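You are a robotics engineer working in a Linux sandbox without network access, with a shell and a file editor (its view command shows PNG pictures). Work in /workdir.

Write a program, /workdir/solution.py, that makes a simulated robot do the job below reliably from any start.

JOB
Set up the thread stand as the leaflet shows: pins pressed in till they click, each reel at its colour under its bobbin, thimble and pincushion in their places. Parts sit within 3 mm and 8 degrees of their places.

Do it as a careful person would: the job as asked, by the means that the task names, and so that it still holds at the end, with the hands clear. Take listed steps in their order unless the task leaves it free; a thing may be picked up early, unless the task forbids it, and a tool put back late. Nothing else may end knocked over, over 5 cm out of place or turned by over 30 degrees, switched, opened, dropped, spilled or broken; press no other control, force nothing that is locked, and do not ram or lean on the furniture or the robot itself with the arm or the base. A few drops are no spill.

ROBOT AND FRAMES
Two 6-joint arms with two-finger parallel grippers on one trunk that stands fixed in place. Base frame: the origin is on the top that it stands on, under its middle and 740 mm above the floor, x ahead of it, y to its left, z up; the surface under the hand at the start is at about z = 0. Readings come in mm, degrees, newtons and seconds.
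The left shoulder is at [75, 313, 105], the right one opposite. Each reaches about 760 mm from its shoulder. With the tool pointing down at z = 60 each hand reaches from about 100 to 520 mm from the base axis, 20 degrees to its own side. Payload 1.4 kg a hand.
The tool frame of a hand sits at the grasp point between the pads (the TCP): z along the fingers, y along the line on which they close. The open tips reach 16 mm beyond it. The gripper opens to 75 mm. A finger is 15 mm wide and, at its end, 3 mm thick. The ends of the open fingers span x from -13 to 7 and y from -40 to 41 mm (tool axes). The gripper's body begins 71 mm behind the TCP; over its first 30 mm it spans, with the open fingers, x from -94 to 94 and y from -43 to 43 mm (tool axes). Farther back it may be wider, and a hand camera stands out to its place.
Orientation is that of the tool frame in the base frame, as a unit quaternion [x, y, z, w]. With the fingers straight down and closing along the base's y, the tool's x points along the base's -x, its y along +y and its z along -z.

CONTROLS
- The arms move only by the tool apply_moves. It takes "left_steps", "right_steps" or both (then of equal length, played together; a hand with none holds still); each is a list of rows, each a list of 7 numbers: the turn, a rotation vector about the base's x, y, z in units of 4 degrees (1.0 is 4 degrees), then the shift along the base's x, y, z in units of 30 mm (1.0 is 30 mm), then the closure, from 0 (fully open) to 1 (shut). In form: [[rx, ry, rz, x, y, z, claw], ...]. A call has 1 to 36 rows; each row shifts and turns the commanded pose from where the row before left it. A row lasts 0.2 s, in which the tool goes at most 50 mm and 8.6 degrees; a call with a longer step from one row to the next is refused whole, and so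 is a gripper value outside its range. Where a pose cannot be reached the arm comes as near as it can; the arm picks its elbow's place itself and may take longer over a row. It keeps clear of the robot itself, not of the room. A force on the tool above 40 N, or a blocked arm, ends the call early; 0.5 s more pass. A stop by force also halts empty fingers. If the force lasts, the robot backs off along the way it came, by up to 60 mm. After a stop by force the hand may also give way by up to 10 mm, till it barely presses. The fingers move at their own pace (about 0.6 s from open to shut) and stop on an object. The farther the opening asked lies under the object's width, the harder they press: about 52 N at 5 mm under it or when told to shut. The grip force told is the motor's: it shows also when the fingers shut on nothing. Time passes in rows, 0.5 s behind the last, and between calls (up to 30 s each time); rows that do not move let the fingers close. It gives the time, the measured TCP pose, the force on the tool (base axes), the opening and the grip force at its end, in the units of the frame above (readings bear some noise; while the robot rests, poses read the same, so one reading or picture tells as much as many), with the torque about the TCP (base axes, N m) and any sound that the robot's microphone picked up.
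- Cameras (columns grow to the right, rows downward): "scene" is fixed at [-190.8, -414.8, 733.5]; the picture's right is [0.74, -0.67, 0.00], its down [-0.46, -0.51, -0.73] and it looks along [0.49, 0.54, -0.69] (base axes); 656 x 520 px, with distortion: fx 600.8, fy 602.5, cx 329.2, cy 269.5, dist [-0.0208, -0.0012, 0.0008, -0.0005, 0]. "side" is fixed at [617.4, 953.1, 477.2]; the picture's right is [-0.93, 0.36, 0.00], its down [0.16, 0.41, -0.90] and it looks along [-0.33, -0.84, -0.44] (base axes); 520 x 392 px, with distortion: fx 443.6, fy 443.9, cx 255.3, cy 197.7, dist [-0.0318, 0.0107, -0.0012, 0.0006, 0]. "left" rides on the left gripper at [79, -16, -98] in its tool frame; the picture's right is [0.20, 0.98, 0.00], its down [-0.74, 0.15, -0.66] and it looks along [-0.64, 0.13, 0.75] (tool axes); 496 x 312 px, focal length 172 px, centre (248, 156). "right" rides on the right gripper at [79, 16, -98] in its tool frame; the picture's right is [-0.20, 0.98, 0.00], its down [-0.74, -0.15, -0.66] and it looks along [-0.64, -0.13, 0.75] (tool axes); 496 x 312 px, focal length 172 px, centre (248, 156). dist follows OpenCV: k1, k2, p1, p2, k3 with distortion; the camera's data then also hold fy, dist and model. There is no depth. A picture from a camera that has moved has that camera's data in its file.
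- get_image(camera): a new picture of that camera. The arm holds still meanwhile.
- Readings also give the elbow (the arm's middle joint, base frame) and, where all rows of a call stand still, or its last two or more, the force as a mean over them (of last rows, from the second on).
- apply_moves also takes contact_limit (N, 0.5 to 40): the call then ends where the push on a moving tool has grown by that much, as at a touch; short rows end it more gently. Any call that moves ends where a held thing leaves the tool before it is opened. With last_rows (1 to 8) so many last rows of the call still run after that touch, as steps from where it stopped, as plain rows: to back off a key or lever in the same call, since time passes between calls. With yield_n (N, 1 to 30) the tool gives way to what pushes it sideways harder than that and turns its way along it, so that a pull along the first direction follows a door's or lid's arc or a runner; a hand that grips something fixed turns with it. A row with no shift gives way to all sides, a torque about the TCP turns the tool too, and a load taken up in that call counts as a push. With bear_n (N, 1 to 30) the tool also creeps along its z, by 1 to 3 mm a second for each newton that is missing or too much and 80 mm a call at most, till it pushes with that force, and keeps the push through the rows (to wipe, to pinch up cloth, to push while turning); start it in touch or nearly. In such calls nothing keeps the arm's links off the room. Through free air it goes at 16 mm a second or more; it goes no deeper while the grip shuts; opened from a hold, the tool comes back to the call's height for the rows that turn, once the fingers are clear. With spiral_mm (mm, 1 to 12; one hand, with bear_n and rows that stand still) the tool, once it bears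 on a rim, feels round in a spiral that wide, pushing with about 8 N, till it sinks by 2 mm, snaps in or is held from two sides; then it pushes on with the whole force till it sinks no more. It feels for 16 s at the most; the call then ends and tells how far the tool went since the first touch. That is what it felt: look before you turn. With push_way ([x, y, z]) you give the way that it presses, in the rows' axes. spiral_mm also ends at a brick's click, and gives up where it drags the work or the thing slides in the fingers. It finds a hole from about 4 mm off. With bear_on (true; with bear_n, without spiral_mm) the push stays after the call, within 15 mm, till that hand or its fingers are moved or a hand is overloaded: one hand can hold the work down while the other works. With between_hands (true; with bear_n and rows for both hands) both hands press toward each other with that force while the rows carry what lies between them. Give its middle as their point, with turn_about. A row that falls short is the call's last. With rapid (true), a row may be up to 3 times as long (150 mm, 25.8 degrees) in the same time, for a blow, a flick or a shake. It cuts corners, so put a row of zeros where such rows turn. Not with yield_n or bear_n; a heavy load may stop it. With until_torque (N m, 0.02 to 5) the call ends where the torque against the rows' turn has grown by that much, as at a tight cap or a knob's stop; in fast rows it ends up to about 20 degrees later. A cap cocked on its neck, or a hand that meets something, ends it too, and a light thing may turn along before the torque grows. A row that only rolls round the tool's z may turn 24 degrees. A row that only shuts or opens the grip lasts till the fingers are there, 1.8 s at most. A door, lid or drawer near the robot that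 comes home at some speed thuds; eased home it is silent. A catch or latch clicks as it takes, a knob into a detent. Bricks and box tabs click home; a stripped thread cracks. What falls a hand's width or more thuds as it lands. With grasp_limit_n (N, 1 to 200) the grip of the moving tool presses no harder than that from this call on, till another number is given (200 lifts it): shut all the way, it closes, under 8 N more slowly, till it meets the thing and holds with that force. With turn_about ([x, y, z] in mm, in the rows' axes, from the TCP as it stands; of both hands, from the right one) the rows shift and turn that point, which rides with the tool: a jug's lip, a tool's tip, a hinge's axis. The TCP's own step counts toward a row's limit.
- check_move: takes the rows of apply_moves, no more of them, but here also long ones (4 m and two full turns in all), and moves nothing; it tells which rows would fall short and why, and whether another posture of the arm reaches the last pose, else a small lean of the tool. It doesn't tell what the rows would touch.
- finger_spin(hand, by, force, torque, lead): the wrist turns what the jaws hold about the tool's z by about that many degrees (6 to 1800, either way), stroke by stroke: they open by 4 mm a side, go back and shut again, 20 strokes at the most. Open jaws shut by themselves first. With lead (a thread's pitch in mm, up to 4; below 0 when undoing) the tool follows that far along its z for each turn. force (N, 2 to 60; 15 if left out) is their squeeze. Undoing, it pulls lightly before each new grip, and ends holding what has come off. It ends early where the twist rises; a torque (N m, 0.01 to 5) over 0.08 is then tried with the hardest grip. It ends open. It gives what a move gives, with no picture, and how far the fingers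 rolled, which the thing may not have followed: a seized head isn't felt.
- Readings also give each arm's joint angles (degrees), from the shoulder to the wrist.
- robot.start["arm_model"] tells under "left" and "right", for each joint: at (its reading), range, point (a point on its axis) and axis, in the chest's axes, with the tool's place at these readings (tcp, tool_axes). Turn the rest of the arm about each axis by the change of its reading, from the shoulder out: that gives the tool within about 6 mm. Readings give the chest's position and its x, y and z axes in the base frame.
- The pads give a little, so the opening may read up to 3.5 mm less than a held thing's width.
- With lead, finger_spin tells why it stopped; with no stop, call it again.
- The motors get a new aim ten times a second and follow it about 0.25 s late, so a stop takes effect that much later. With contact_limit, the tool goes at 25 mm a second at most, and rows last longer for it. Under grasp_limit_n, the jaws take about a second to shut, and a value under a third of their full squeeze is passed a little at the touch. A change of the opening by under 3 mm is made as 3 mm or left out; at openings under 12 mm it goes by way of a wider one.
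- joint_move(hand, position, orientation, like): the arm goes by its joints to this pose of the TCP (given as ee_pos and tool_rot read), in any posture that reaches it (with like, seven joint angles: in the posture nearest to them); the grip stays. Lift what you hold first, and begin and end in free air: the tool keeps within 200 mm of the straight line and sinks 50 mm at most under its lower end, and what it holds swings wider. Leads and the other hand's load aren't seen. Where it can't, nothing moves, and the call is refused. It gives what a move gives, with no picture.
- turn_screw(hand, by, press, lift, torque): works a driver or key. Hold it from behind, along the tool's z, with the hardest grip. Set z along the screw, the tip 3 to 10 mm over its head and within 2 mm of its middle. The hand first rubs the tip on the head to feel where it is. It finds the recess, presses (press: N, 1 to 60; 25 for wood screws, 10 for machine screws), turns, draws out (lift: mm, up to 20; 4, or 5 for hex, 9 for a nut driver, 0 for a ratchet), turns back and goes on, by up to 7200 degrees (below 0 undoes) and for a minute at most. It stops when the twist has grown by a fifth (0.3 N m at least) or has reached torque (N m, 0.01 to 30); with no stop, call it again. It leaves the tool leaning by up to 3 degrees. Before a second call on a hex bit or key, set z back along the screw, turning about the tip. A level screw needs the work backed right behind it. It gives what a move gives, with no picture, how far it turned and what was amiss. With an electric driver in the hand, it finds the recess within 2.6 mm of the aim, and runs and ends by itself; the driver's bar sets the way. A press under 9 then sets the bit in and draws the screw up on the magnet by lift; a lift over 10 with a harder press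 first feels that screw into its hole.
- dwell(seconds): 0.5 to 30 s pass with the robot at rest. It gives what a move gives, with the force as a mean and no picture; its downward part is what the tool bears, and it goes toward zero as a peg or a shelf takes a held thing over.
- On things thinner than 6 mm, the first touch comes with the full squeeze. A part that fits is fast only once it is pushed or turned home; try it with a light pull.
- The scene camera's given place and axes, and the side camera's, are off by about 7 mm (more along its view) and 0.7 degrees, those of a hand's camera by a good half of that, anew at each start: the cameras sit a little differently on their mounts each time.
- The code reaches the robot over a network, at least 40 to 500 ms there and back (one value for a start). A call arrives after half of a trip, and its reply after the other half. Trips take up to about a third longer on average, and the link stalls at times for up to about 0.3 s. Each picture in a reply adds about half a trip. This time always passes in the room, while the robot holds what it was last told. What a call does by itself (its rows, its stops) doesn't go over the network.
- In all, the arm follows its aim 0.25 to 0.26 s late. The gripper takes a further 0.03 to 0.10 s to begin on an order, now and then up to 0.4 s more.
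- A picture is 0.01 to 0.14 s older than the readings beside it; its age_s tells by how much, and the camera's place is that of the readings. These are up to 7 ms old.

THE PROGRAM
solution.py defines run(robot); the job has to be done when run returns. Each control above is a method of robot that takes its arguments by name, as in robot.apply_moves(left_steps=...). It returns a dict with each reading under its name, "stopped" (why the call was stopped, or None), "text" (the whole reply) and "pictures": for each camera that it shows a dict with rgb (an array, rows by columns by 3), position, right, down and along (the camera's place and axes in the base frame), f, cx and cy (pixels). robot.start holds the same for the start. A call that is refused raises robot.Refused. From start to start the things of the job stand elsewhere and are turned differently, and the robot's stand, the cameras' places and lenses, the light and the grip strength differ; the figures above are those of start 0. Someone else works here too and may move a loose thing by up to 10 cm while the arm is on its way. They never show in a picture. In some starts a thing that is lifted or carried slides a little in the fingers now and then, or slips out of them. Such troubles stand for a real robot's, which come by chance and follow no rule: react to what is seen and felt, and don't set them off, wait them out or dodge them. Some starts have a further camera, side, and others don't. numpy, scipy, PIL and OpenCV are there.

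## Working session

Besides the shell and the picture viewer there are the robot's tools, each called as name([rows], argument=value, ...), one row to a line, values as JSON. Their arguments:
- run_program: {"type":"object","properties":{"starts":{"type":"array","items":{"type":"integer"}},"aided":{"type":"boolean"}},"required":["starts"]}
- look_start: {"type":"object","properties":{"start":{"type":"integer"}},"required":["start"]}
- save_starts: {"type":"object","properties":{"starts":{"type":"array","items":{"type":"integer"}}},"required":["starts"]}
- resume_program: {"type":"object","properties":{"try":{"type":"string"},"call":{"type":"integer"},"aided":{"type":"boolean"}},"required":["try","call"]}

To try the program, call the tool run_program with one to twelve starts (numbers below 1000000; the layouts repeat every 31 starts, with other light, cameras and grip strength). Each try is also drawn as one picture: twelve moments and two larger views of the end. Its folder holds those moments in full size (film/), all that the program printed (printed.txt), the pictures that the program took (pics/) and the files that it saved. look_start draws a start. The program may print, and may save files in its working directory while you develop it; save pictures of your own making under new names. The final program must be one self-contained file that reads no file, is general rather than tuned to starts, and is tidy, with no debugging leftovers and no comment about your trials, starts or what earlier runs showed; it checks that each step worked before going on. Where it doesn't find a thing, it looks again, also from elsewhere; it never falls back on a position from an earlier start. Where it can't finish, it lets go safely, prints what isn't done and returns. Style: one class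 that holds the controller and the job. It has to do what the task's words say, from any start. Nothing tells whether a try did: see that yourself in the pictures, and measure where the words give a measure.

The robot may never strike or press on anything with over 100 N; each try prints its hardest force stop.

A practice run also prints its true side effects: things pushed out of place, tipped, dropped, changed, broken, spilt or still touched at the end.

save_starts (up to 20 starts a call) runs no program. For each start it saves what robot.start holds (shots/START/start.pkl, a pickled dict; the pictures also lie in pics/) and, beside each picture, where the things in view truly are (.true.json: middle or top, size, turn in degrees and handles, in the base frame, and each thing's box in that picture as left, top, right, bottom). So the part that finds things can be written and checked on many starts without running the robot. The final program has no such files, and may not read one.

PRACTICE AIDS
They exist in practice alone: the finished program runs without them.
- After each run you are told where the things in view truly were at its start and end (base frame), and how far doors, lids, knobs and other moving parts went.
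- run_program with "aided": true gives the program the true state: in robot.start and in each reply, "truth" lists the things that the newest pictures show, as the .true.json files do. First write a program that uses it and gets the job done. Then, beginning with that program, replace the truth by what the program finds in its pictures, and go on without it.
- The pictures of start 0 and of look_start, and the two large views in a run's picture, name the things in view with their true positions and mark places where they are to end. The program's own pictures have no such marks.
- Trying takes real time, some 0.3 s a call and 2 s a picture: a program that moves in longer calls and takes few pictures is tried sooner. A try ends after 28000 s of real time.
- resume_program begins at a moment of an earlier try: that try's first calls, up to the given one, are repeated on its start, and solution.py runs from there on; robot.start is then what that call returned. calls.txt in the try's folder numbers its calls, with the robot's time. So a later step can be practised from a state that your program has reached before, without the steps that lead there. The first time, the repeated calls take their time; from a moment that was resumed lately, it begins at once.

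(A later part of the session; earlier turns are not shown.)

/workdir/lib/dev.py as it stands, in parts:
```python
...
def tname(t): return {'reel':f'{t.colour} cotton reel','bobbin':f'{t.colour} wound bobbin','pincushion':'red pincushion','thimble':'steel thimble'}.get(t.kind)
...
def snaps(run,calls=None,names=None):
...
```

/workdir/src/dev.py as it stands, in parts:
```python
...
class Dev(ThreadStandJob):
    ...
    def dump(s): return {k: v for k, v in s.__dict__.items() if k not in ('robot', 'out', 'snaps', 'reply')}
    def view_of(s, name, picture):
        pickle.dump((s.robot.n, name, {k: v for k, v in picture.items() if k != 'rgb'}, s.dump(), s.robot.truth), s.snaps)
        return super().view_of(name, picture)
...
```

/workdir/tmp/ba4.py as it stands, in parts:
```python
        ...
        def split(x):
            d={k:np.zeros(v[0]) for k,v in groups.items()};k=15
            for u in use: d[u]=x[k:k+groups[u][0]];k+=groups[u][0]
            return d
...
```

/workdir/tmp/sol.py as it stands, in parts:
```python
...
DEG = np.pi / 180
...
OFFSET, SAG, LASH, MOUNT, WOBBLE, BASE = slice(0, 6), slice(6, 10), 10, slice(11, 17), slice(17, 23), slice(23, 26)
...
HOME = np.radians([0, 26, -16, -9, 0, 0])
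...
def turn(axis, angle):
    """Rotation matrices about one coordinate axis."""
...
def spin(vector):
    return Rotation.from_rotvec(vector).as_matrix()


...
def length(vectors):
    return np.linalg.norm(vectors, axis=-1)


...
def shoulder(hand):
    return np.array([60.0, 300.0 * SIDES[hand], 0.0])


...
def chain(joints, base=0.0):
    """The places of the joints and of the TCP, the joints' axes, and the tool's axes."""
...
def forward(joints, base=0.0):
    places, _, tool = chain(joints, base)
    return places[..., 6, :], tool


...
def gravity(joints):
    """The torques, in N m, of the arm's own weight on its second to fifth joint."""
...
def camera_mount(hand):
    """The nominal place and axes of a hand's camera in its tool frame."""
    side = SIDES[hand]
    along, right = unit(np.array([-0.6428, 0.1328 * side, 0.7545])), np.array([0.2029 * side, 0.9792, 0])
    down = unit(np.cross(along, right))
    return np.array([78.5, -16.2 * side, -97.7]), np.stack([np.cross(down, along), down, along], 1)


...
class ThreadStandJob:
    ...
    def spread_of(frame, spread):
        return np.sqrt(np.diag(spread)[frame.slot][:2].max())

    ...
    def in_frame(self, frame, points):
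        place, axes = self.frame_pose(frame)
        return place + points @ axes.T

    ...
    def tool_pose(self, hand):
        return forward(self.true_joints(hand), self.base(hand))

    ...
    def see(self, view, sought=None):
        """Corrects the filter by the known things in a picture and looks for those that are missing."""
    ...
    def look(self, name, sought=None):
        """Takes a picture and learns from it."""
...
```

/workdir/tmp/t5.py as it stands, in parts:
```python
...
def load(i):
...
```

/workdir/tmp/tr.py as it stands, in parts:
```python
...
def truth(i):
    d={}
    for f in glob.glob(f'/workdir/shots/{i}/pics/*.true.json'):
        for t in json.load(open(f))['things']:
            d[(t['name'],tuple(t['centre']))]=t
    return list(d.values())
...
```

View /workdir/tmp/b.png

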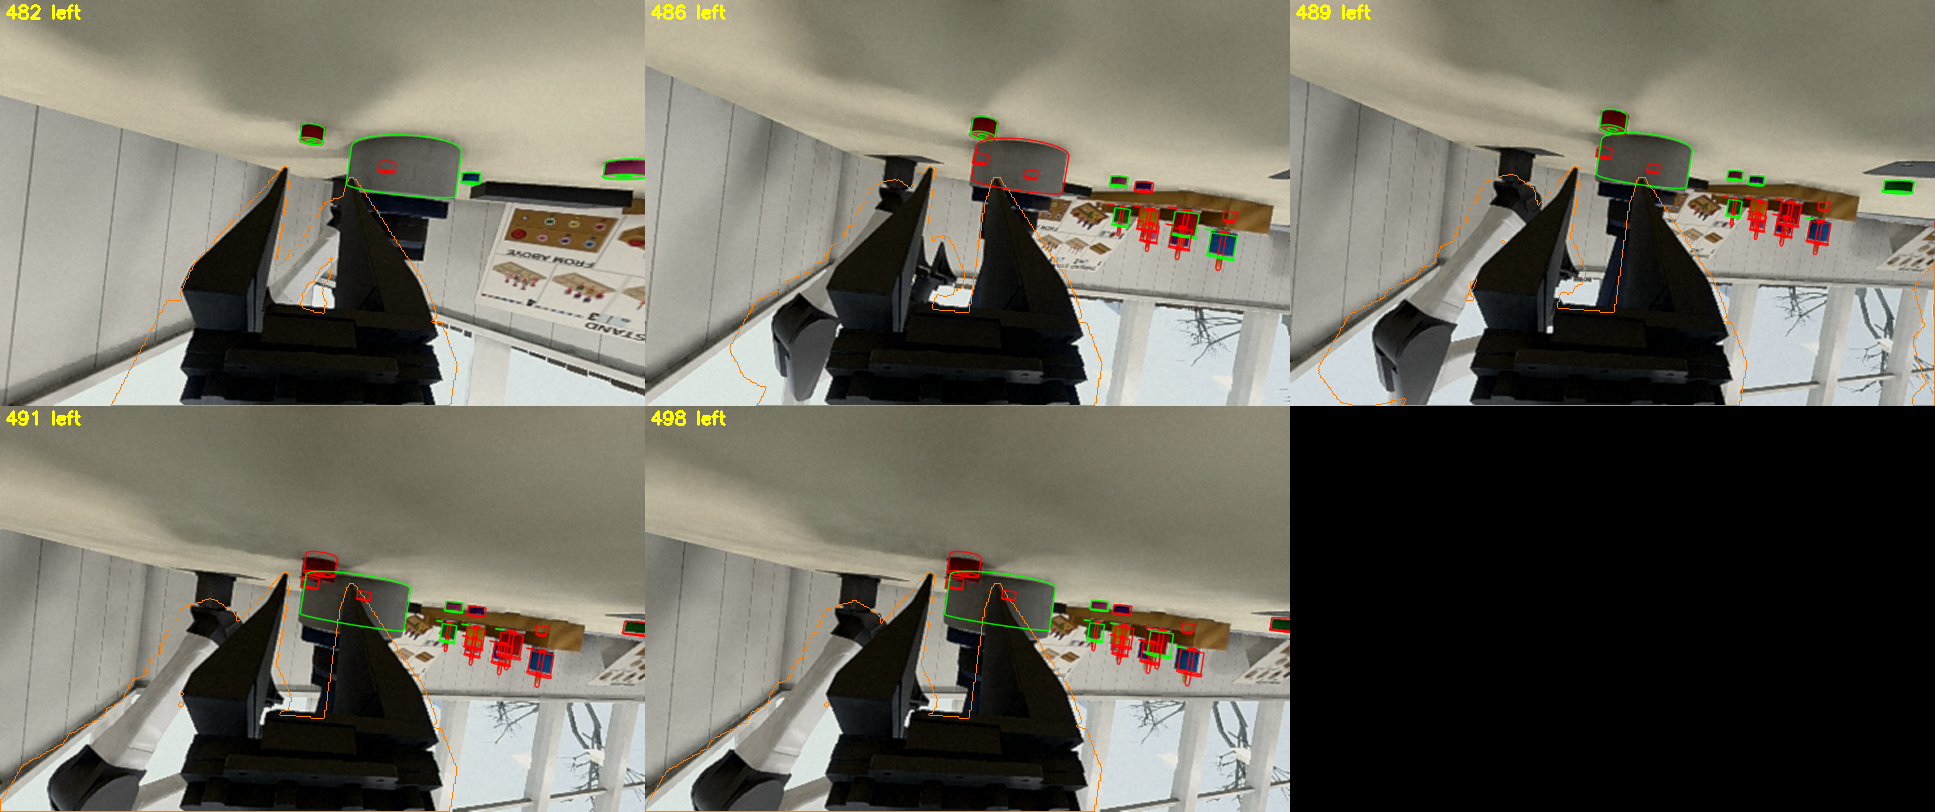

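View /workdir/tmp/a.png

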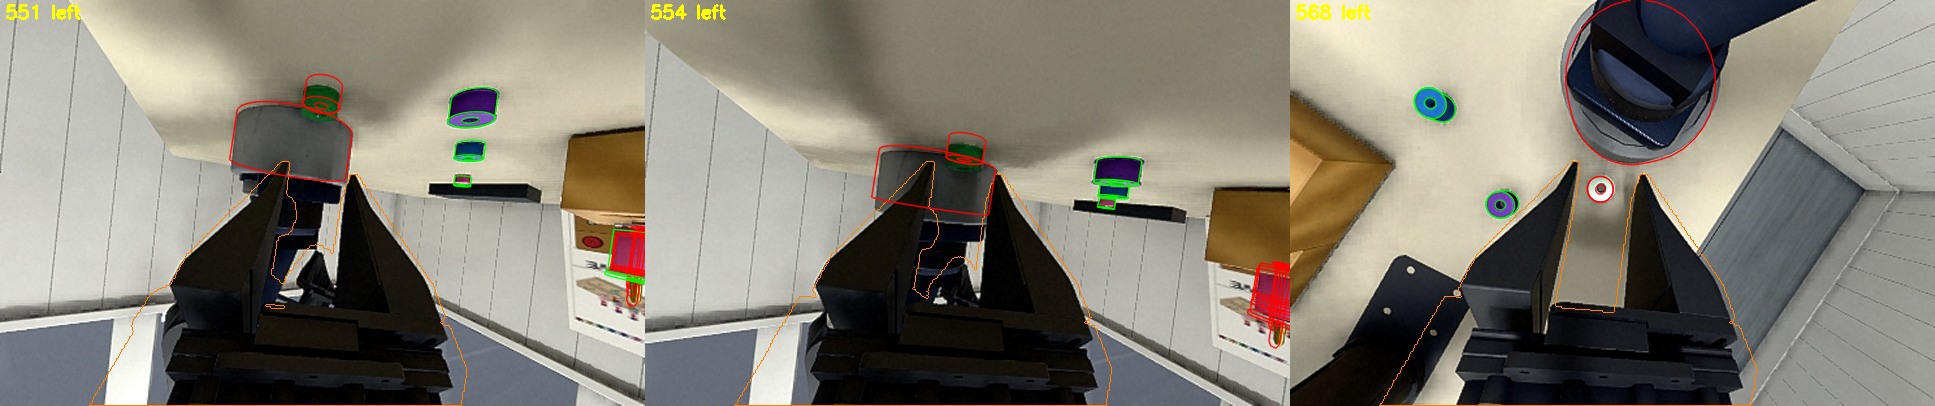

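```bash
cd /workdir && cat tmp/v.py lib/dev.py; ls; ls tries | tail -8; grep -v barred tries/020_82/notes.txt 2>/dev/null | sed -n '/^#54[0-9]/,/^#6[1-9][0-9]/p' | cut -c1-200 | head -40
```

```text
import sys;sys.path[:0]=['/workdir/lib']
from dev import *
run=sys.argv[1];calls=list(map(int,sys.argv[2].split(',')));box=tuple(map(int,sys.argv[3].split(','))) if len(sys.argv)>3 else None;sc=float(sys.argv[4]) if len(sys.argv)>4 else 1.3
ims=[]
for J,name,pic in snaps(run,calls):
    v=J.look(name);im=draw(J,v,sc if name in SIDES else sc*.6,box if name in SIDES else None,solids=False) if os.environ.get('RAW')!='1' else cv2.resize(pic['rgb'][box[1]:box[3],box[0]:box[2]] if box and name in SIDES else pic['rgb'],None,fx=sc,fy=sc,interpolation=cv2.INTER_CUBIC)
    cv2.putText(im,f'{J.n} {name}',(5,18),0,.6,(255,255,0),2);ims.append(im)
H,W=max(i.shape[0] for i in ims),max(i.shape[1] for i in ims);n=max(1,min(len(ims),int(1950//W)))
ims=[np.pad(i,((0,H-i.shape[0]),(0,W-i.shape[1]),(0,0))) for i in ims];ims+=[0*ims[0]]*(-len(ims)%n)
cv2.imwrite('tmp/a.png',np.concatenate([np.concatenate(ims[k:k+n],1) for k in range(0,len(ims),n)])[...,::-1])
import sys,glob,pickle,json,time,os
sys.path[:0]=['/workdir/lib','/workdir/tmp']
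def source(): return ''.join(open(f).read() for f in sorted(glob.glob('/workdir/src/[0-9]*.py')))
if not os.path.exists('/workdir/tmp/sol.py') or open('/workdir/tmp/sol.py').read()!=source(): open('/workdir/tmp/sol%d'%os.getpid(),'w').write(source());os.replace('/workdir/tmp/sol%d'%os.getpid(),'/workdir/tmp/sol.py')
from sol import *
from cam import show
from tr import truth
np.set_printoptions(precision=2,suppress=True,linewidth=170)
def poly(im,px,s,col,o=(0,0)):
    px=px[np.isfinite(px[:,0])]
    if len(px)>2: cv2.polylines(im,[np.round(cv2.convexHull(((px-o+.5)*s-.5).astype(np.float32))*16).astype(np.int32)],True,col,1,cv2.LINE_AA,4)
def draw(J,v,s=1,box=None,solids=True):
    im=np.clip(v.image,0,255).astype(np.uint8);m=v.arms.copy()
    for f in v.fingers.values(): m|=f
    o=np.array(box[:2] if box else (0,0))
    if box: im=im[box[1]:box[3],box[0]:box[2]];m=m[box[1]:box[3],box[0]:box[2]]
    im=cv2.resize(im,None,fx=s,fy=s,interpolation=cv2.INTER_CUBIC);m=cv2.resize(m,im.shape[1::-1],interpolation=cv2.INTER_NEAREST)
    cv2.drawContours(im,cv2.findContours(m,cv2.RETR_LIST,cv2.CHAIN_APPROX_NONE)[0],-1,(255,128,0),1)
    if solids:
      for ow,so in zip(*J.solids(J.parts)): poly(im,project(v,prism_corners(so)),s,(0,200,255),o)
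    for t in J.things:
        if t.frame.known or t.hand:
            seen=any(t is u for u in getattr(v,'seen',[]))
            for _,_,px in J.outline(v,t,*J.pose_of(t)): poly(im,px,s,(0,255,0) if seen else (255,0,255) if t.hand else (255,0,0),o)
    return im
def tname(t): return {'reel':f'{t.colour} cotton reel','bobbin':f'{t.colour} wound bobbin','pincushion':'red pincushion','thimble':'steel thimble'}.get(t.kind)
def rundir(n): return '/workdir/runs/'+(n if 'start' in n else n.replace('_','_start'))
def snaps(run,calls=None,names=None):
    d=rundir(run)
    files=sorted([f for f in glob.glob(d+'/pics/*.png') if not os.path.basename(f).startswith('000_')],key=lambda f:int(os.path.basename(f).split('_')[0]))
    gi=[int(l.split()[0]) for l in open(d+'/calls.txt') if 'get_image' in l];fmap=dict(zip(gi[::-1],files[::-1]))
    with open(d+'/snaps.pkl','rb') as f:
        while True:
            try: n,name,pic,st,tr=pickle.load(f)
            except Exception: return
            if calls is not None and n not in calls or names and name not in names: continue
            fn=fmap.get(n,'') if n else f'{d}/pics/000_{name}.png'
            if not os.path.exists(fn): continue
            pic['rgb']=cv2.imread(fn)[...,::-1].copy()
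            J=ThreadStandJob.__new__(ThreadStandJob);J.__dict__=st;J.n=n;J.truth=tr
            J.robot=Record(get_image=lambda camera,p=pic:{'pictures':{camera:p}},n=n)
            yield J,name,pic
def logof(run): return pickle.load(open(rundir(run)+'/log.pkl','rb'))
lib
mk.py
pics
runs
shots
solution.py
src
src_bak1
src_bak2
src_bak3
start0
tmpls: cannot access 'tries': No such file or directory
```

```bash
cd /workdir && grep -v barred runs/020_start82/notes.txt | awk -F'[# ]' '$2>=540 && $2<=720' | cut -c1-190 | head -60; RAW=1 python tmp/v.py 020_82 551,554,568 170,20,330,200 3.5
```

```text
#540 load [ 0.06  0.09 -0.46 -0.03 -0.34  0.02] 0.804512
#540 hover [0. 0. 0.] [ 0.37 -0.28 25.29] [-0.32 -0.13 57.29] 11
#541 dab [ 0.05 -0.59 14.54] [1.0, -0.6, 0.2]
#542 down [-0.25 -0.65 -1.15] [0.3, -0.5, 1.4]
#542 seated [-0.25 -0.65 -1.15] [-0.95  0.25 -0.17] 174.32
#545 placed yellow bobbin True 0
#550 plan green bobbin 7.25 left [ 0.29 -0.71 -0.64] [0. 0. 1.] [-14.97  73.52   0.  ] [0. 0. 1.]
#554 take 15.50 2 [-1.38 -0.17  1.66]
#554 TROUBLE it is not where it was seen None snap
#567 plan green bobbin 8.25 left [ 0.22 -0.53 -0.82] [0. 0. 1.] [-15.02  73.45   0.  ] [0. 0. 1.]
#571 TROUBLE the left arm fell short None snap
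#572 MORE it found no way there; nothing moved
#587 plan green bobbin 18.19 left [ 0.29 -0.5  -0.82] [0. 0. 1.] [-14.96  73.41   0.  ] [0. 0. 1.]
#588 TROUBLE it is not where it was seen None snap
#602 plan green bobbin 15.70 left [ 0.27 -0.65 -0.71] [0. 0. 1.] [-14.85  73.39   0.  ] [0. 0. 1.]
#607 TROUBLE no hand can take it None snap
#607 TROUBLE no hand can take it None snap
#611 plan blue bobbin 0.00 left [ 0.04 -0.17 -0.98] [0. 0. 1.] [121.18  85.4    0.  ] [0. 0. 1.]
#615 take 15.50 0 [-0.6  -1.19  0.25]
#617 take 0 0 [ 0.83 -0.05 -1.15]
#618 shut 19.20
#620 load [ 0.01  0.21  0.07  0.12 -0.45 -0.01] 0.7958589
#620 stance 0.00 [-0.86  0.49 -0.16] [ 0.14 -0.08 -0.99]
#624 load [ 0.08  0.26  0.09  0.29 -0.62 -0.11] 0.76354516
#627 load [ 0.13  0.25  0.07  0.09 -0.38 -0.07] 0.81658745
#627 hover [0. 0. 0.] [-0.18 -0.25 25.73] [-0.2  -0.31 57.29] 7
#628 dab [ 0.97 -0.71 14.95] [0.2, -0.3, 0.4]
#629 down [ 1.24 -1.44  0.64] [0.5, 0.1, 0.4]
#629 seated [ 1.24 -1.44  0.64] [-0.86  0.49 -0.16] 174.27
#632 placed blue bobbin True 0
#636 plan purple bobbin 0.18 left [ 0.11 -0.14 -0.98] [0. 0. 1.] [ 42.57 124.45   0.  ] [0. 0. 1.]
#643 take 15.50 0 [-1.02 -1.5   2.04]
#645 take 0 0 [ 0.04 -0.5  -2.17]
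#647 take 0 0 [-0.06 -0.54 -2.12]
#649 take 0 0 [-0.03 -0.43 -1.89]
#650 shut 19.80
#652 load [-0.53  0.34 -0.68 -0.15 -0.58 -0.  ] 0.824113
#652 stance 0.00 [-0.85  0.49 -0.16] [ 0.14 -0.08 -0.99]
#656 load [-0.47  0.31 -0.65  0.07 -0.3  -0.12] 0.7928851
#659 load [-0.58  0.22 -0.46 -0.05 -0.38 -0.03] 0.7967113
#659 hover [0. 0. 0.] [ 0.42 -0.43 24.94] [-0.47 -0.37 57.29] 10
#660 dab [ 0.63 -0.58 17.34] [0.8, -1.4, 0.6]
#661 down [ 1.75 -1.47  0.57] [0.4, -0.5, 0.7]
#661 seated [ 1.75 -1.47  0.57] [-0.85  0.49 -0.17] 174.41
#664 placed purple bobbin True 0
#667 plan pink bobbin 0.00 left [ 0.09 -0.15 -0.98] [0. 0. 1.] [258.59   7.49   0.  ] [0. 0. 1.]
#671 take 15.50 0 [ 0.55 -0.28 -0.89]
#673 take 0 0 [-0.23 -0.93  0.02]
#674 shut 19.80
#676 load [-0.55  0.34  0.67  0.1  -0.44  0.03] 0.8442157
#676 stance 0.00 [-0.78  0.6  -0.16] [ 0.13 -0.1  -0.99]
#679 load [-0.04  0.37 -0.09  0.11  0.03 -0.05] 0.67785764
#682 load [-0.25  0.48  0.17  0.07 -0.14 -0.09] 0.70839316
#682 hover [0. 0. 0.] [ 0.92 -0.21 26.02] [-0.24  0.43 57.29] 11
#683 dab [ 0.57  0.48 13.43] [0.6, 0.1, 0.1]
#684 down [ 0.28 -0.51  0.19] [0.7, 0.4, 0.8]
#684 seated [ 0.28 -0.51  0.19] [-0.78  0.6  -0.17] 174.39
#687 placed pink bobbin True 0
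#693 plan green bobbin 18.72 left [ 0.29 -0.71 -0.64] [0. 0. 1.] [-15.27  69.26   0.  ] [0. 0. 1.]
#702 take 15.50 1 [-0.94 -1.61  0.88]
```

View /workdir/tmp/a.png

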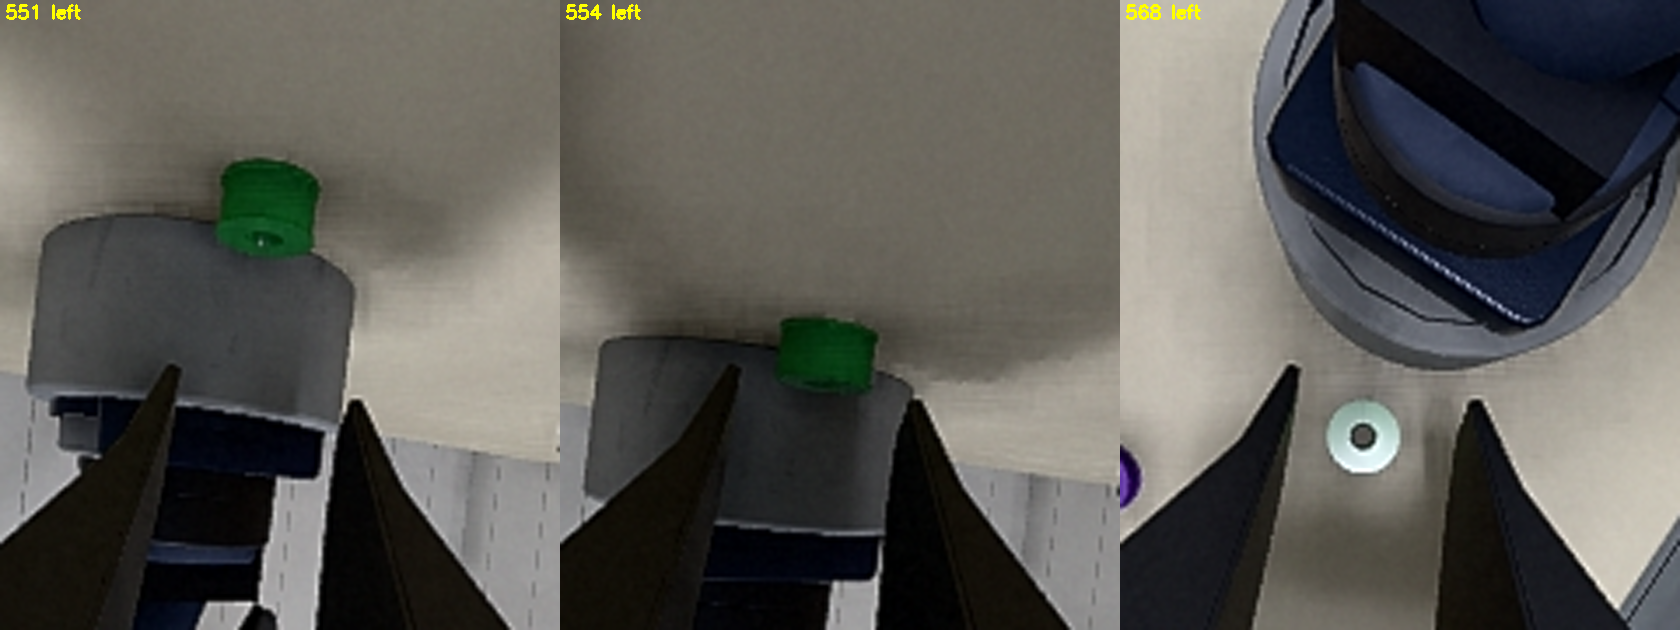

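```bash
cd /workdir && cat > tmp/d1.py <<'E'
import sys;sys.path[:0]=['/workdir/lib']
from dev import *
run=sys.argv[1];calls=list(map(int,sys.argv[2].split(',')));want=sys.argv[3].split(',')
for J,name,pic in snaps(run,calls):
    m0=J.measure
    def meas(view,thing,foot,axis,reach,room):
        m,f=m0(view,thing,foot,axis,reach,room)
        if any(w in thing.name for w in want): print('  ',thing.name,'foot',foot,'reach %.1f q %.2f vis %.2f'%(reach,m.quality,m.visible),'match',m.foot-foot,'fit',f and (f.foot-foot,round(float(f.support),2),f.amounts), 'sd',J.spread_of(thing.frame,J.spread).round(2))
        return m,f
    J.measure=meas
    print(J.n,'tool',J.tool_pose(name)[0],'read',forward(J.arms[name].joints,shoulder(name))[0],'joints',J.arms[name].joints/DEG)
    v=J.look(name);print('  ->',J.tool_pose(name)[0],'cam',v.place,[t.name for t in v.seen])
E
python tmp/d1.py 020_82 551,554 'green bobbin,purple bobbin,mast'; python - <<'E'
import sys;sys.path[:0]=['/workdir/lib']
from dev import *
print(open('/workdir/lib/tr.py').read()[:900] if os.path.exists('/workdir/lib/tr.py') else open('/workdir/tmp/tr.py').read()[:900])
E
ls runs/020_start82
```

```text
551 tool [-15.91  81.26  64.72] read [-25.89  70.65  68.9 ] joints [-133.49  -24.47   55.07  -57.41   46.22   53.57]
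   green bobbin foot [-14.97  73.52   0.  ] reach 9.1 q 0.95 vis 1.00 match [-2.9  -1.7   7.29] fit (array([-1.83, -3.88,  6.03]), 0.91, array([-0.03,  0.06,  0.33,  0.72,  0.37])) sd 1.98
   purple bobbin foot [ 44.09 125.88  -0.  ] reach 11.1 q 0.80 vis 1.00 match [-3.45 -2.02  3.93] fit (array([ 0.43, -4.41,  2.28]), 0.96, array([ 0.04, -0.12,  0.57,  1.29,  0.11])) sd 2.0
   the mast foot [0. 0. 0.] reach 8.8 q 0.82 vis 0.77 match [-1.81 -1.06  1.5 ] fit None sd 0.5
   purple bobbin foot [ 48.64 122.8    0.  ] reach 17.3 q 0.94 vis 1.00 match [-0.5  -0.29  0.78] fit (array([-2.15,  0.49,  1.48]), 0.96, array([ 0.01,  0.02, -0.21,  1.09, -0.03])) sd 2.0
  -> [-14.18  82.65  63.2 ] cam [-72.34 188.24  67.09] ['pink reel', 'blue bobbin', 'pink bobbin', 'purple bobbin']
554 tool [-16.82  79.57  32.42] read [-28.02  67.98  37.23] joints [-133.39  -20.3    60.55  -67.41   46.2    53.83]
   green bobbin foot [-15.11  73.43   0.  ] reach 8.1 q 0.91 vis 1.00 match [-0.44 -0.26  6.04] fit (array([ 1.  , -2.98,  5.28]), 0.78, array([-0.02,  0.06,  0.42,  0.88, -0.2 ])) sd 1.97
   purple bobbin foot [ 49.11 121.91   0.  ] reach 8.8 q 0.90 vis 1.00 match [0.28 0.17 2.02] fit (array([ 0.4, -0.3,  1.9]), 0.94, array([0.09, 0.02, 0.04, 0.64, 0.29])) sd 2.19
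   the mast foot [0. 0. 0.] reach 8.6 q 0.77 vis 0.81 match [ 2.77  1.64 -1.68] fit None sd 0.5
   purple bobbin foot [ 58.39 118.22   0.  ] reach 16.4 q 0.95 vis 1.00 match [-0.52 -0.31  0.83] fit (array([-8.26,  3.34,  2.18]), 0.93, array([ 0.05,  0.09, -0.95,  0.48,  0.34])) sd 2.18
  -> [-16.15  79.63  31.98] cam [-74.73 185.09  35.36] ['blue bobbin', 'pink bobbin', 'purple bobbin']
import json,glob,pickle,numpy as np
def truth(i):
    d={}
    for f in glob.glob(f'/workdir/shots/{i}/pics/*.true.json'):
        for t in json.load(open(f))['things']:
            d[(t['name'],tuple(t['centre']))]=t
    return list(d.values())
if __name__=='__main__':
  names={}
  for i in range(40):
    T=truth(i)
    s=pickle.load(open(f'/workdir/shots/{i}/start.pkl','rb'))
    st=[t for t in T if t['name']=='thread stand'][0]
    pins=[t['centre'][:2] for t in T if 'pin' in t['name'].split()]
    print(i,len(T),st['centre'],st['yaw'],st['size'],pins,list(s['pictures'])[3:],s['pictures']['scene']['position'])
    for t in T: names.setdefault(t['name'],[]).append(t['centre']+t['size'])
  for n,v in names.items():
    v=np.array(v);print(n,len(v),v.min(0),v.max(0))

calls.txt
film
film.png
log.pkl
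notes.txt
pics
printed.txt
snaps.pkl
solution.py
```

```bash
cd /workdir && cat > tmp/e1.py <<'E'
# collects sightings of things with known true places, per hand view
import sys;sys.path[:0]=['/workdir/lib']
from dev import *
for run in sys.argv[1:]:
    T={t['name']:t for t in truth(int(run.split('_')[1])%31)};out=[];last={}
    for J,name,pic in snaps(run,None,['left','right']):
        arm=J.arms[name]
        if not J.stand.known or name in last and np.abs(arm.joints-last[name]).max()<8*DEG: continue
        last[name]=arm.joints.copy()
        idx=np.arange(len(J.state))[arm.slot][WOBBLE];J.spread[idx,idx]+=(0.6*DEG)**2
        st0=J.state[arm.slot].copy();kept=[]
        c0=J.correct
        def corr(view,s):
            k=c0(view,s);kept[:]=k;return k
        J.correct=corr;J.discover=lambda v:None
        v=J.view_of(name,pic);J.see(v);S=[]
        for s in kept:
            t=getattr(s,'thing',None)
            if t is None: continue
            p=J.in_frame(s.frame,s.point)
            if t.frame is t.own:
                tr=T.get(tname(t))
                if tr is None or length(p[:2]-tr['centre'][:2])>9 or t.fallen: continue
                S.append((t.name,np.r_[tr['centre'][:2],p[2]],s.seen,s.weight))
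            elif t.kind=='mast': S.append((t.name,s.point,s.seen,s.weight))
            elif t.kind in('dot','hole'): S.append(('stand',s.point,s.seen,s.weight))
        out.append(dict(n=J.n,hand=name,joints=arm.joints.copy(),way=arm.way.copy(),S=S,state=st0,stand=J.state[J.stand.slot].copy(),load=arm.load and arm.load.kind))
    pickle.dump(out,open(f'tmp/e_{run}.pkl','wb'));print(run,len(out),flush=True)
E
(time python tmp/e1.py 020_82 020_67 020_62) > tmp/e1a.log 2>&1 & (time python tmp/e1.py 020_87 020_71 020_75) > tmp/e1b.log 2>&1; wait; cat tmp/e1a.log tmp/e1b.log
```

```text
020_82 75
020_67 92
020_62 93

real	1m12.518s
user	1m9.558s
sys	0m0.840s
020_87 75
020_71 97
020_75 99

real	1m18.201s
user	1m16.382s
sys	0m1.085s
```

```bash
cd /workdir && cat > tmp/e2.py <<'E'
import sys;sys.path[:0]=['/workdir/lib']
from dev import *
def lin(d):
    h=d['hand'];q=d['joints'];st=d['state']
    e=st[OFFSET]+np.r_[st[LASH]*d['way'][0],gravity(q)*st[SAG],0];m=st[MOUNT];b=st[BASE]
    def res(x):
        places,axes,tool=chain(q+x[:6],shoulder(h)+x[12:15]);mo=camera_mount(h)
        P=places[6]+tool@(mo[0]+x[6:9]);A=tool@spin(x[9:12])@mo[1];r=[]
        for n,p,seen,w in d['S']:
            if n=='stand': p=np.r_[x[15:17],0]+turn(2,x[17])@p
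            r.append(w@(seen-(p-P)@A))
        return np.concatenate(r)
    x0=np.r_[e,m,b,d['stand']];r0=res(x0)
    Jm=np.stack([-(res(x0+1e-5*np.eye(18)[k])-r0)/1e-5 for k in range(18)],1)
    return r0+Jm@x0,Jm
D={}
for f in sorted(glob.glob('tmp/e_*.pkl')):
    L=[d for d in pickle.load(open(f,'rb')) if d['S']]
    for d in L: d['y'],d['J']=lin(d);d['g']=np.r_[0,gravity(d['joints']),0]
    D[f[6:-4]]=L
def score(feats,wob,show=False,per=None):
    # feats: list of (name, joint, fn(d), mean, sd)
    tot=0;post=[];out=[]
    for run,L in D.items():
        nf=len(feats);na=nf+9;N=2*na+3
        mean=np.r_[np.tile(np.r_[[f[3]*DEG for f in feats],np.zeros(6),2,0,3],2),L[len(L)//2]['stand']]
        sd=np.r_[np.tile(np.r_[[f[4]*DEG for f in feats],3.5,2.5,3.7,[.4*DEG]*3,8,8,8],2),10,10,.1]
        H=np.diag(sd**-2.);g=np.zeros(N);c=0;ld=np.log(sd).sum()*2;keep=[]
        for d in L:
            o=na*(d['hand']=='right');M=np.zeros((18,N))
            for k,f in enumerate(feats): M[f[1],o+k]=f[2](d)
            M[6:15,o+nf:o+na]=np.eye(9);M[15:,-3:]=np.eye(3)
            W=np.c_[d['J'][:,:6]*wob(d)*DEG,d['J'][:,15:]*[.7,.7,.004]];A=d['J']@M;r=d['y']-A@mean
            C=W@W.T+np.eye(len(r));Ci=np.linalg.inv(C);ld+=np.linalg.slogdet(C)[1]
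            H+=A.T@Ci@A;g+=A.T@Ci@r;c+=r@Ci@r;keep.append((d,A,r,Ci,W))
        x=np.linalg.solve(H,g);tot+=c-g@x+ld+np.linalg.slogdet(H)[1]
        post+=[(mean+x)[:nf]/DEG,(mean+x)[na:na+nf]/DEG]
        for d,A,r,Ci,W in keep:
            w=W.T@Ci@(r-A@x);out.append((run,d,w[:6]*wob(d),(w[:6]**2).sum()))
    if show:
        post=np.array(post)
        for k,f in enumerate(feats): print('  ',f[0],f[1],'%.2f +- %.2f'%(post[:,k].mean(),post[:,k].std()),post[:,k])
    return (tot,out) if per else tot
base=[('off',j,lambda d:1,0,s) for j,s in enumerate([.7,.9,1.1,2.7,2.2,2.5])]+[('sag',j,lambda d,j=j:d['g'][j],m,s) for j,m,s in zip((1,2,3,4),(0,.1,.5,1.5),(.25,.3,.8,1.5))]+[('lash',0,lambda d:d['way'][0],-.15,.08)]
w0=lambda d:np.array([.08,.1,.1,.15,.15,.15])
if __name__=='__main__':
    s0,out=score(base,w0,True,True);print(s0)
    for run,d,w,c in sorted(out,key=lambda o:-o[3])[:14]: print(run,d['n'],d['hand'],(d['joints']/DEG).round(0),'g',d['g'][1:5],'w',w,len(d['S']))
    for j in range(6):
        R={}
        for nm,fn,sd in [('tanh',lambda d:np.tanh(d['g'][j]/.05),.5),('tanh.3',lambda d:np.tanh(d['g'][j]/.3),.5),('way',lambda d:d['way'][j],.1),('q',lambda d:d['joints'][j],.6),('sin',lambda d:np.sin(d['joints'][j]),.6),('cos',lambda d:np.cos(d['joints'][j]),.8),('sin2',lambda d:np.sin(2*d['joints'][j]),.3),('cos2',lambda d:np.cos(2*d['joints'][j]),.3)]:
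            R[nm]=round(score(base+[(nm,j,fn,0,sd)],w0)-s0)
        print(j,R,flush=True)
E
time python tmp/e2.py
```

```text
   off 0 -0.09 +- 0.39 [-0.   -0.51 -0.62  0.12  0.25  0.03 -0.06 -0.21  0.62  0.17 -0.06 -0.86]
   off 1 -0.37 +- 0.66 [-1.19  1.22 -0.34  0.41 -0.82 -0.92 -0.58 -0.45 -0.62 -0.25 -1.04  0.16]
   off 2 0.66 +- 1.03 [ 2.14 -0.71  1.01 -0.05  0.65  0.86  1.27  0.61  0.99 -0.21  2.48 -1.16]
   off 3 0.23 +- 2.98 [-0.58  0.71  2.06 -5.89 -3.66 -3.66  2.6   0.72  2.07  2.01  4.74  1.6 ]
   off 4 0.24 +- 0.96 [-0.01  0.32  2.3   0.37 -0.15 -0.33  0.26  0.16 -1.81 -0.41  0.83  1.4 ]
   off 5 0.47 +- 2.11 [ 0.19  1.62 -0.32 -2.34  0.96 -1.15 -0.7   4.84  1.04 -3.14  2.47  2.13]
   sag 1 0.06 +- 0.06 [ 0.11 -0.07  0.03 -0.02  0.11  0.1   0.08  0.08  0.06  0.06  0.13  0.06]
   sag 2 -0.06 +- 0.25 [-0.34  0.57 -0.17 -0.06  0.04  0.09 -0.11 -0.11 -0.27 -0.12 -0.39  0.14]
   sag 3 0.73 +- 0.33 [1.   1.03 0.82 0.96 0.38 0.65 0.77 0.49 0.27 0.33 0.63 1.43]
   sag 4 1.43 +- 0.86 [2.82 0.96 2.06 0.82 2.38 0.29 0.65 2.77 0.5  1.76 1.25 0.91]
   lash 0 -0.13 +- 0.04 [-0.12 -0.04 -0.13 -0.11 -0.14 -0.12 -0.11 -0.16 -0.11 -0.14 -0.21 -0.13]
14113.580078522113
020_62 70 right [ 26.  -2.   5. -30.  -1.  -2.] g [5.14 5.38 0.52 0.  ] w [-0.11  0.65  0.67  0.87 -1.12  0.41] 2
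020_87 628 left [-17.  -7.  20. -27.  -1.  -0.] g [4.2  5.2  0.25 0.01] w [0.13 0.75 0.78 0.18 0.62 0.13] 6
020_87 701 left [-54.  19.  11. -45.  -1.  -2.] g [7.69 5.01 0.26 0.01] w [ 0.05  0.85  0.67  0.02 -0.65  0.19] 2
020_87 620 left [-79.  -3.  37. -49.  -1.  -6.] g [4.46 4.92 0.27 0.  ] w [-0.09  0.72  0.75  0.32 -0.46 -0.5 ] 3
020_87 652 left [-35.  19. -15. -19.  -2.  -6.] g [7.79 5.14 0.27 0.01] w [ 0.24  0.64  0.31 -0.41  0.34  0.1 ] 4
020_87 601 right [ 59.  43. -39. -45.  -0.  -1.] g [11.17  5.67  0.8   0.  ] w [ 0.2   0.53  0.23 -0.   -0.11  0.15] 2
020_62 272 right [ 31.  15.   2. -50.  -0.  -2.] g [ 7.71  5.57  0.63 -0.  ] w [ 0.05 -0.31 -0.28 -0.4   0.45 -0.18] 1
020_67 482 left [-144.  -15.   49.  -65.   40.   51.] g [ 3.16  5.22  0.58 -0.23] w [-0.08  0.3   0.32  0.32 -0.21 -0.33] 4
020_62 67 right [ 37. -10.   9. -13.  -0.  -3.] g [ 3.64  5.03  0.24 -0.  ] w [ 0.06 -0.21 -0.23 -0.28  0.52 -0.04] 12
020_67 454 left [ 16.  52. -35. -60.  -2.   1.] g [12.07  5.75  0.81  0.02] w [ 0.05  0.34  0.23  0.19  0.06 -0.02] 1
020_87 322 left [-22.  20. -15. -19.   5.  33.] g [ 7.88  5.14  0.25 -0.01] w [ 0.14 -0.24 -0.21 -0.05  0.27  0.13] 5
020_82 554 left [-133.  -20.   61.  -67.   46.   54.] g [ 2.14  4.93  0.5  -0.27] w [-0.08  0.24  0.17  0.11  0.07 -0.37] 4
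020_67 542 left [-79.  15.   8. -36.  -3.  -2.] g [7.2  5.08 0.2  0.02] w [ 0.05  0.22  0.21  0.13  0.34 -0.14] 2
020_67 546 left [-79.  17.  15. -44.  -3.  -4.] g [7.25 4.93 0.22 0.02] w [ 0.02  0.27  0.23  0.08  0.28 -0.1 ] 2
0 {'tanh': 0, 'tanh.3': 0, 'way': 7, 'q': -41, 'sin': -18, 'cos': -11, 'sin2': 8, 'cos2': 12}
1 {'tanh': 1, 'tanh.3': 1, 'way': -34, 'q': -8, 'sin': -6, 'cos': -24, 'sin2': -10, 'cos2': -35}
2 {'tanh': -1, 'tanh.3': -1, 'way': -10, 'q': -42, 'sin': -41, 'cos': -3, 'sin2': -37, 'cos2': -5}
3 {'tanh': 11, 'tanh.3': 5, 'way': 13, 'q': -29, 'sin': -23, 'cos': -26, 'sin2': -5, 'cos2': -31}
4 {'tanh': 5, 'tanh.3': 1, 'way': -10, 'q': 4, 'sin': 3, 'cos': -1, 'sin2': 3, 'cos2': -1}
5 {'tanh': 0, 'tanh.3': 0, 'way': -7, 'q': 3, 'sin': -7, 'cos': 25, 'sin2': -28, 'cos2': 25}
real	0m5.826s
user	0m5.876s
sys	0m0.066s
```

```bash
cd /workdir && cat > tmp/e3.py <<'E'
import sys;sys.path[:0]=['/workdir/tmp']
from e2 import *
s0=score(base,w0)
q=lambda js,sd:[('q',j,lambda d,j=j:d['joints'][j]-HOME[j],0,sd) for j in js]
c2=lambda js,sd:[('qq',j,lambda d,j=j:(d['joints'][j]-HOME[j])**2,0,sd) for j in js]
way=lambda js,sd:[('way',j,lambda d,j=j:d['way'][j],0,sd) for j in js]
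for nm,f in [('q6',q(range(6),.3)),('q6b',q(range(6),.6)),('q4',q(range(4),.4)),('q+qq',q(range(4),.4)+c2(range(4),.3)),('q+way',q(range(4),.4)+way((1,2),.06))]:
    print(nm,round(score(base+f,w0)-s0))
s,out=score(base+q(range(4),.4)+c2(range(4),.3)+way((1,2),.06),w0,True,True)
for run,d,w,c in sorted(out,key=lambda o:-o[3])[:14]: print(run,d['n'],d['hand'],(d['joints']/DEG).round(0),'w',w,len(d['S']),d['load'])
for k in (.7,1.3,1.7): print(k,round(score(base+q(range(4),.4),lambda d:w0(d)*k)-s0))
E
time python tmp/e3.py | cut -c1-150 | grep -v '^   off\|^   sag'
```

```text
q6 -121
q6b -99
q4 -123
q+qq -140
q+way -153
   lash 0 -0.14 +- 0.04 [-0.14 -0.04 -0.14 -0.15 -0.15 -0.13 -0.13 -0.16 -0.14 -0.14 -0.22 -0.13]
   q 0 0.13 +- 0.10 [ 0.27  0.15  0.01  0.16  0.08  0.07  0.19 -0.08  0.11  0.07  0.27  0.26]
   q 1 0.17 +- 0.27 [ 0.71 -0.33 -0.06 -0.01  0.23  0.2   0.29  0.2   0.3   0.06  0.54 -0.13]
   q 2 0.05 +- 0.26 [ 0.41 -0.11  0.09  0.07 -0.01  0.04 -0.   -0.18 -0.04 -0.29  0.7  -0.09]
   q 3 0.05 +- 0.31 [ 0.09  0.4  -0.01 -0.09  0.53  0.2   0.03  0.3  -0.74  0.07 -0.02 -0.12]
   qq 0 -0.01 +- 0.11 [ 0.01 -0.04 -0.15  0.23 -0.09  0.05  0.02  0.11 -0.08 -0.13  0.05 -0.12]
   qq 1 0.03 +- 0.28 [ 0.25 -0.02 -0.39 -0.01  0.01  0.08 -0.17  0.05  0.49  0.09 -0.51  0.47]
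   qq 2 0.01 +- 0.17 [-0.11 -0.24  0.04  0.05  0.17 -0.06 -0.02  0.12  0.22 -0.    0.24 -0.33]
   qq 3 -0.02 +- 0.18 [-0.1  -0.45  0.35  0.01 -0.18 -0.06 -0.02 -0.01  0.1  -0.04  0.13 -0.01]
   way 1 -0.00 +- 0.06 [-0.01  0.12 -0.04  0.01  0.02  0.02 -0.03 -0.03  0.01 -0.03 -0.14  0.07]
   way 2 -0.02 +- 0.05 [ 0.01 -0.16  0.01  0.01 -0.01  0.   -0.    0.01 -0.01 -0.01 -0.07 -0.  ]
020_62 70 right [ 26.  -2.   5. -30.  -1.  -2.] w [-0.11  0.61  0.63  0.81 -1.07  0.38] 2 None
020_87 701 left [-54.  19.  11. -45.  -1.  -2.] w [ 0.06  0.84  0.69  0.07 -0.65  0.23] 2 None
020_87 628 left [-17.  -7.  20. -27.  -1.  -0.] w [0.14 0.7  0.7  0.08 0.59 0.18] 6 bobbin
020_87 620 left [-79.  -3.  37. -49.  -1.  -6.] w [-0.1   0.57  0.51  0.12 -0.45 -0.43] 3 None
020_87 652 left [-35.  19. -15. -19.  -2.  -6.] w [ 0.24  0.58  0.3  -0.34  0.34  0.14] 4 bobbin
020_87 601 right [ 59.  43. -39. -45.  -0.  -1.] w [ 0.19  0.49  0.2  -0.02 -0.09  0.15] 2 bobbin
020_62 272 right [ 31.  15.   2. -50.  -0.  -2.] w [ 0.06 -0.3  -0.27 -0.37  0.47 -0.14] 1 None
020_67 482 left [-144.  -15.   49.  -65.   40.   51.] w [-0.01  0.23  0.3   0.32 -0.05 -0.24] 4 None
020_87 345 left [ 40.   4.  22. -40.  -1.  -6.] w [-0.13 -0.22 -0.21 -0.08 -0.27 -0.08] 3 reel
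020_87 104 left [-21.  14.  -0. -35.  -2.  -4.] w [-0.16 -0.26 -0.1   0.19 -0.2  -0.12] 6 pin
020_67 542 left [-79.  15.   8. -36.  -3.  -2.] w [ 0.08  0.19  0.17  0.07  0.37 -0.12] 2 None
020_67 454 left [ 16.  52. -35. -60.  -2.   1.] w [ 0.06  0.29  0.19  0.15  0.06 -0.02] 1 None
020_67 546 left [-79.  17.  15. -44.  -3.  -4.] w [ 0.06  0.23  0.16  0.01  0.32 -0.08] 2 None
020_62 67 right [ 37. -10.   9. -13.  -0.  -3.] w [ 0.06 -0.12 -0.14 -0.16  0.43 -0.02] 12 None
0.7 584
1.3 -356
1.7 -370
real	0m3.670s
user	0m3.730s
sys	0m0.071s
```

```bash
cd /workdir && awk -F'[# ]' '$2>=476 && $2<=560' runs/020_start67/notes.txt | cut -c1-170 | head -50; python tmp/d1.py 020_67 482,486,489,491 'red bobbin,mast' | cut -c1-220
```

```text
#476 placed pink reel True 0
#481 plan red bobbin 8.62 left [ 0.1  -0.76 -0.64] [-0.13  0.99  1.  ] [-93.05  13.55   0.  ] [0. 0. 1.]
#485 plan red bobbin 8.54 left [ 0.54 -0.54 -0.64] [-0.71  0.71  1.  ] [-90.16  -5.09  -0.  ] [0. 0. 1.]
#488 plan red bobbin 10.11 left [ 0.61 -0.47 -0.64] [-0.79  0.61  1.  ] [-79.22   1.57  -0.  ] [0. 0. 1.]
#491 take 15.50 1 [0.69 0.38 0.75]
#491 TROUBLE it is not where it was seen None snap
#494 plan red bobbin 17.00 left [ 0.61 -0.47 -0.64] [-0.79  0.61  1.  ] [-79.49   4.42  -0.  ] [0. 0. 1.]
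#498 take 15.50 1 [-0.35  0.7   0.97]
#498 TROUBLE it is not where it was seen None snap
#501 plan red bobbin 25.76 left [ 0.61 -0.47 -0.64] [-0.79  0.61  1.  ] [-78.82   4.27  -0.  ] [0. 0. 1.]
#505 take 15.50 1 [-1.05  0.23  1.57]
#505 TROUBLE it is not where it was seen None snap
#508 plan red bobbin 33.41 left [ 0.61 -0.47 -0.64] [-0.79  0.61  1.  ] [-78.96   4.58  -0.  ] [0. 0. 1.]
#512 take 15.50 1 [ 0.05 -0.27  0.55]
#512 TROUBLE it is not where it was seen None snap
#512 TROUBLE the left arm finds no clear way None snap
#512 TROUBLE the left arm finds no clear way None snap
#512 TROUBLE the left arm finds no clear way None snap
#512 TROUBLE the left arm finds no clear way None snap
#512 TROUBLE the left arm finds no clear way None snap
#512 TROUBLE the left arm finds no clear way None snap
#512 TROUBLE the left arm finds no clear way None snap
#513 barred left 16 31 (row 17: the arm would meet the robot's body; short by 25.0 mm and 9.0 degrees; 
#513 TROUBLE the left arm finds no clear way None snap
#517 plan green bobbin 2.56 left [-0.26  0.   -0.97] [0.27 0.   1.  ] [138.87 246.21   0.  ] [0. 0. 1.]
#520 take 15.50 0 [-0.82 -0.36 -0.64]
#522 take 0 0 [-0.63 -0.68 -0.03]
#523 shut 19.10
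#525 load [-0.18  0.23  0.77 -0.06  0.15 -0.05] 0.741024
#525 stance 0.52 [0.48 0.84 0.26] [ 0.13  0.23 -0.97]
#529 load [-0.09  0.25  0.54 -0.01  0.28  0.05] 0.85885805
#532 load [ 0.08  0.23  0.49 -0.08  0.27  0.02] 0.8536023
#532 hover [0. 0. 0.] [-0.57  0.41 24.3 ] [ 0.09  0.3  57.29] 9
#533 dab [ 0.79 -0.46 15.85] [0.0, -0.5, -0.2]
#534 down [ 1.42 -0.52 -0.06] [0.3, -2.0, 0.9]
#534 seated [ 1.42 -0.52 -0.06] [0.48 0.84 0.25] 316.56
#537 placed green bobbin True 0
#541 plan blue bobbin 0.00 left [ 0.02 -0.17 -0.98] [0. 0. 1.] [131.58 -37.43   0.  ] [0. 0. 1.]
#546 take 15.50 0 [-0.58 -1.71  1.63]
#548 take 0 0 [-0.9   0.24 -0.4 ]
#549 shut 19.10
#551 load [-0.96  0.25  0.25  0.21 -0.11 -0.09] 0.7823017
#551 stance 0.00 [-0.95  0.26 -0.17] [ 0.17 -0.04 -0.98]
#554 load [-0.87  0.24  0.19  0.38 -0.21 -0.14] 0.87967443
#557 load [-0.97  0.24  0.23  0.28 -0.18 -0.08] 0.88233423
#557 hover [0. 0. 0.] [ 0.09 -0.05 24.55] [ 0.1  -0.05 57.3 ] 13
#558 dab [ 0.22 -0.58 16.78] [1.2, 0.4, 0.5]
#559 down [1.29 0.19 0.04] [0.1, 0.6, 0.0]
#559 seated [1.29 0.19 0.04] [-0.95  0.25 -0.17] 316.69
482 tool [-99.38  67.83  66.75] read [-118.8    70.03   67.37] joints [-144.07  -14.93   48.94  -65.01   40.24   50.97]
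   red bobbin foot [-93.05  13.55   0.  ] reach 6.9 q 0.68 vis 1.00 match [-4.89 -1.31  8.15] fit (array([ -2.37, -12.96,   6.42]), 0.86, array([ 0.38, -0.13,  1.05,  0.26,  0.48])) sd 2.1
   the mast foot [0. 0. 0.] reach 8.4 q 0.62 vis 0.73 match [-7.68 -2.09  6.33] fit (array([-3.77, -4.64,  2.91]), 1.0, array([-0.51,  0.5 ,  0.35,  1.93,  0.87])) sd 0.5
   red bobbin foot [-89.8   -7.88   0.  ] reach 10.9 q 0.97 vis 1.00 match [ 0. -0.  0.] fit (array([-2.11, 11.19,  3.6 ]), 0.86, array([ 0.05, -0.  , -0.94,  0.15,  0.36])) sd 1.8
  -> [-96.41  70.41  63.89] cam [-127.03  192.39   65.32] ['blue bobbin', 'pink bobbin', 'the mast', 'red bobbin']
486 tool [-132.28   33.05   69.15] read [-150.13   34.61   65.92] joints [-144.48   18.52   11.94  -22.09   47.52  105.18]
   red bobbin foot [-90.16  -5.09  -0.  ] reach 9.6 q 0.96 vis 1.00 match [6.88 9.15 4.48] fit (array([ 1.9 , 12.62,  5.77]), 0.89, array([ 0.03,  0.14, -0.54,  0.41,  0.02])) sd 3.19
   the mast foot [-0.   -0.02  0.  ] reach 6.3 q 0.32 vis 0.75 match [-0.34 -0.33  5.98] fit None sd 0.5
   red bobbin foot [-75.65  -1.14   0.  ] reach 11.4 q 0.94 vis 1.00 match [-0. -0. -0.] fit (array([-13.09,   9.1 ,   5.21]), 0.87, array([ 0.07,  0.  , -1.38,  0.34,  0.18])) sd 3.18
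  -> [-132.66   33.61   67.88] cam [-230.92  112.22   68.21] ['red reel', 'green reel', 'blue reel', 'pink bobbin', 'blue dot', 'red bobbin']
489 tool [-124.3    35.55   68.33] read [-140.08   36.     65.29] joints [-143.39   22.21    7.69  -13.4    46.29  114.92]
   red bobbin foot [-79.22   1.57  -0.  ] reach 6.0 q 0.94 vis 1.00 match [0.58 1.05 0.87] fit (array([-9.37,  7.93,  4.97]), 0.9, array([-0.09, -0.02, -1.11, -0.  , -0.15])) sd 2.42
   the mast foot [-0.   -0.02  0.  ] reach 5.9 q 0.70 vis 0.77 match [-0.54 -0.82  3.1 ] fit (array([-1.5 , -0.89,  2.05]), 0.93, array([ 0.03,  0.19, -0.04,  0.52,  0.51])) sd 0.5
  -> [-124.26   36.25   67.67] cam [-231.61  101.96   66.27] ['green reel', 'red bobbin', 'green bobbin', 'purple bobbin', 'pink bobbin', 'blue dot', 'the mast']
491 tool [-97.47  17.07  33.37] read [-113.41   16.02   30.91] joints [-137.71   21.39   16.57  -27.43   47.18  107.18]
   red bobbin foot [-79.47   3.77  -0.  ] reach 6.8 q 0.95 vis 1.00 match [-0.08 -0.02  5.22] fit (array([-8.42,  5.17,  6.2 ]), 0.81, array([-0.01,  0.13, -1.09,  0.56, -0.2 ])) sd 1.96
   the mast foot [ 0.01 -0.06  0.  ] reach 5.7 q 0.77 vis 0.64 match [-1.07 -1.83  2.9 ] fit (array([-2.11, -1.12,  2.3 ]), 0.93, array([-0.11,  0.13, -0.08,  0.56,  0.54])) sd 0.49
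  -> [-97.64  17.43  32.89] cam [-205.71   82.06   32.88] ['green reel', 'pink bobbin', 'red dot', 'yellow dot', 'green dot', 'the mast']
```

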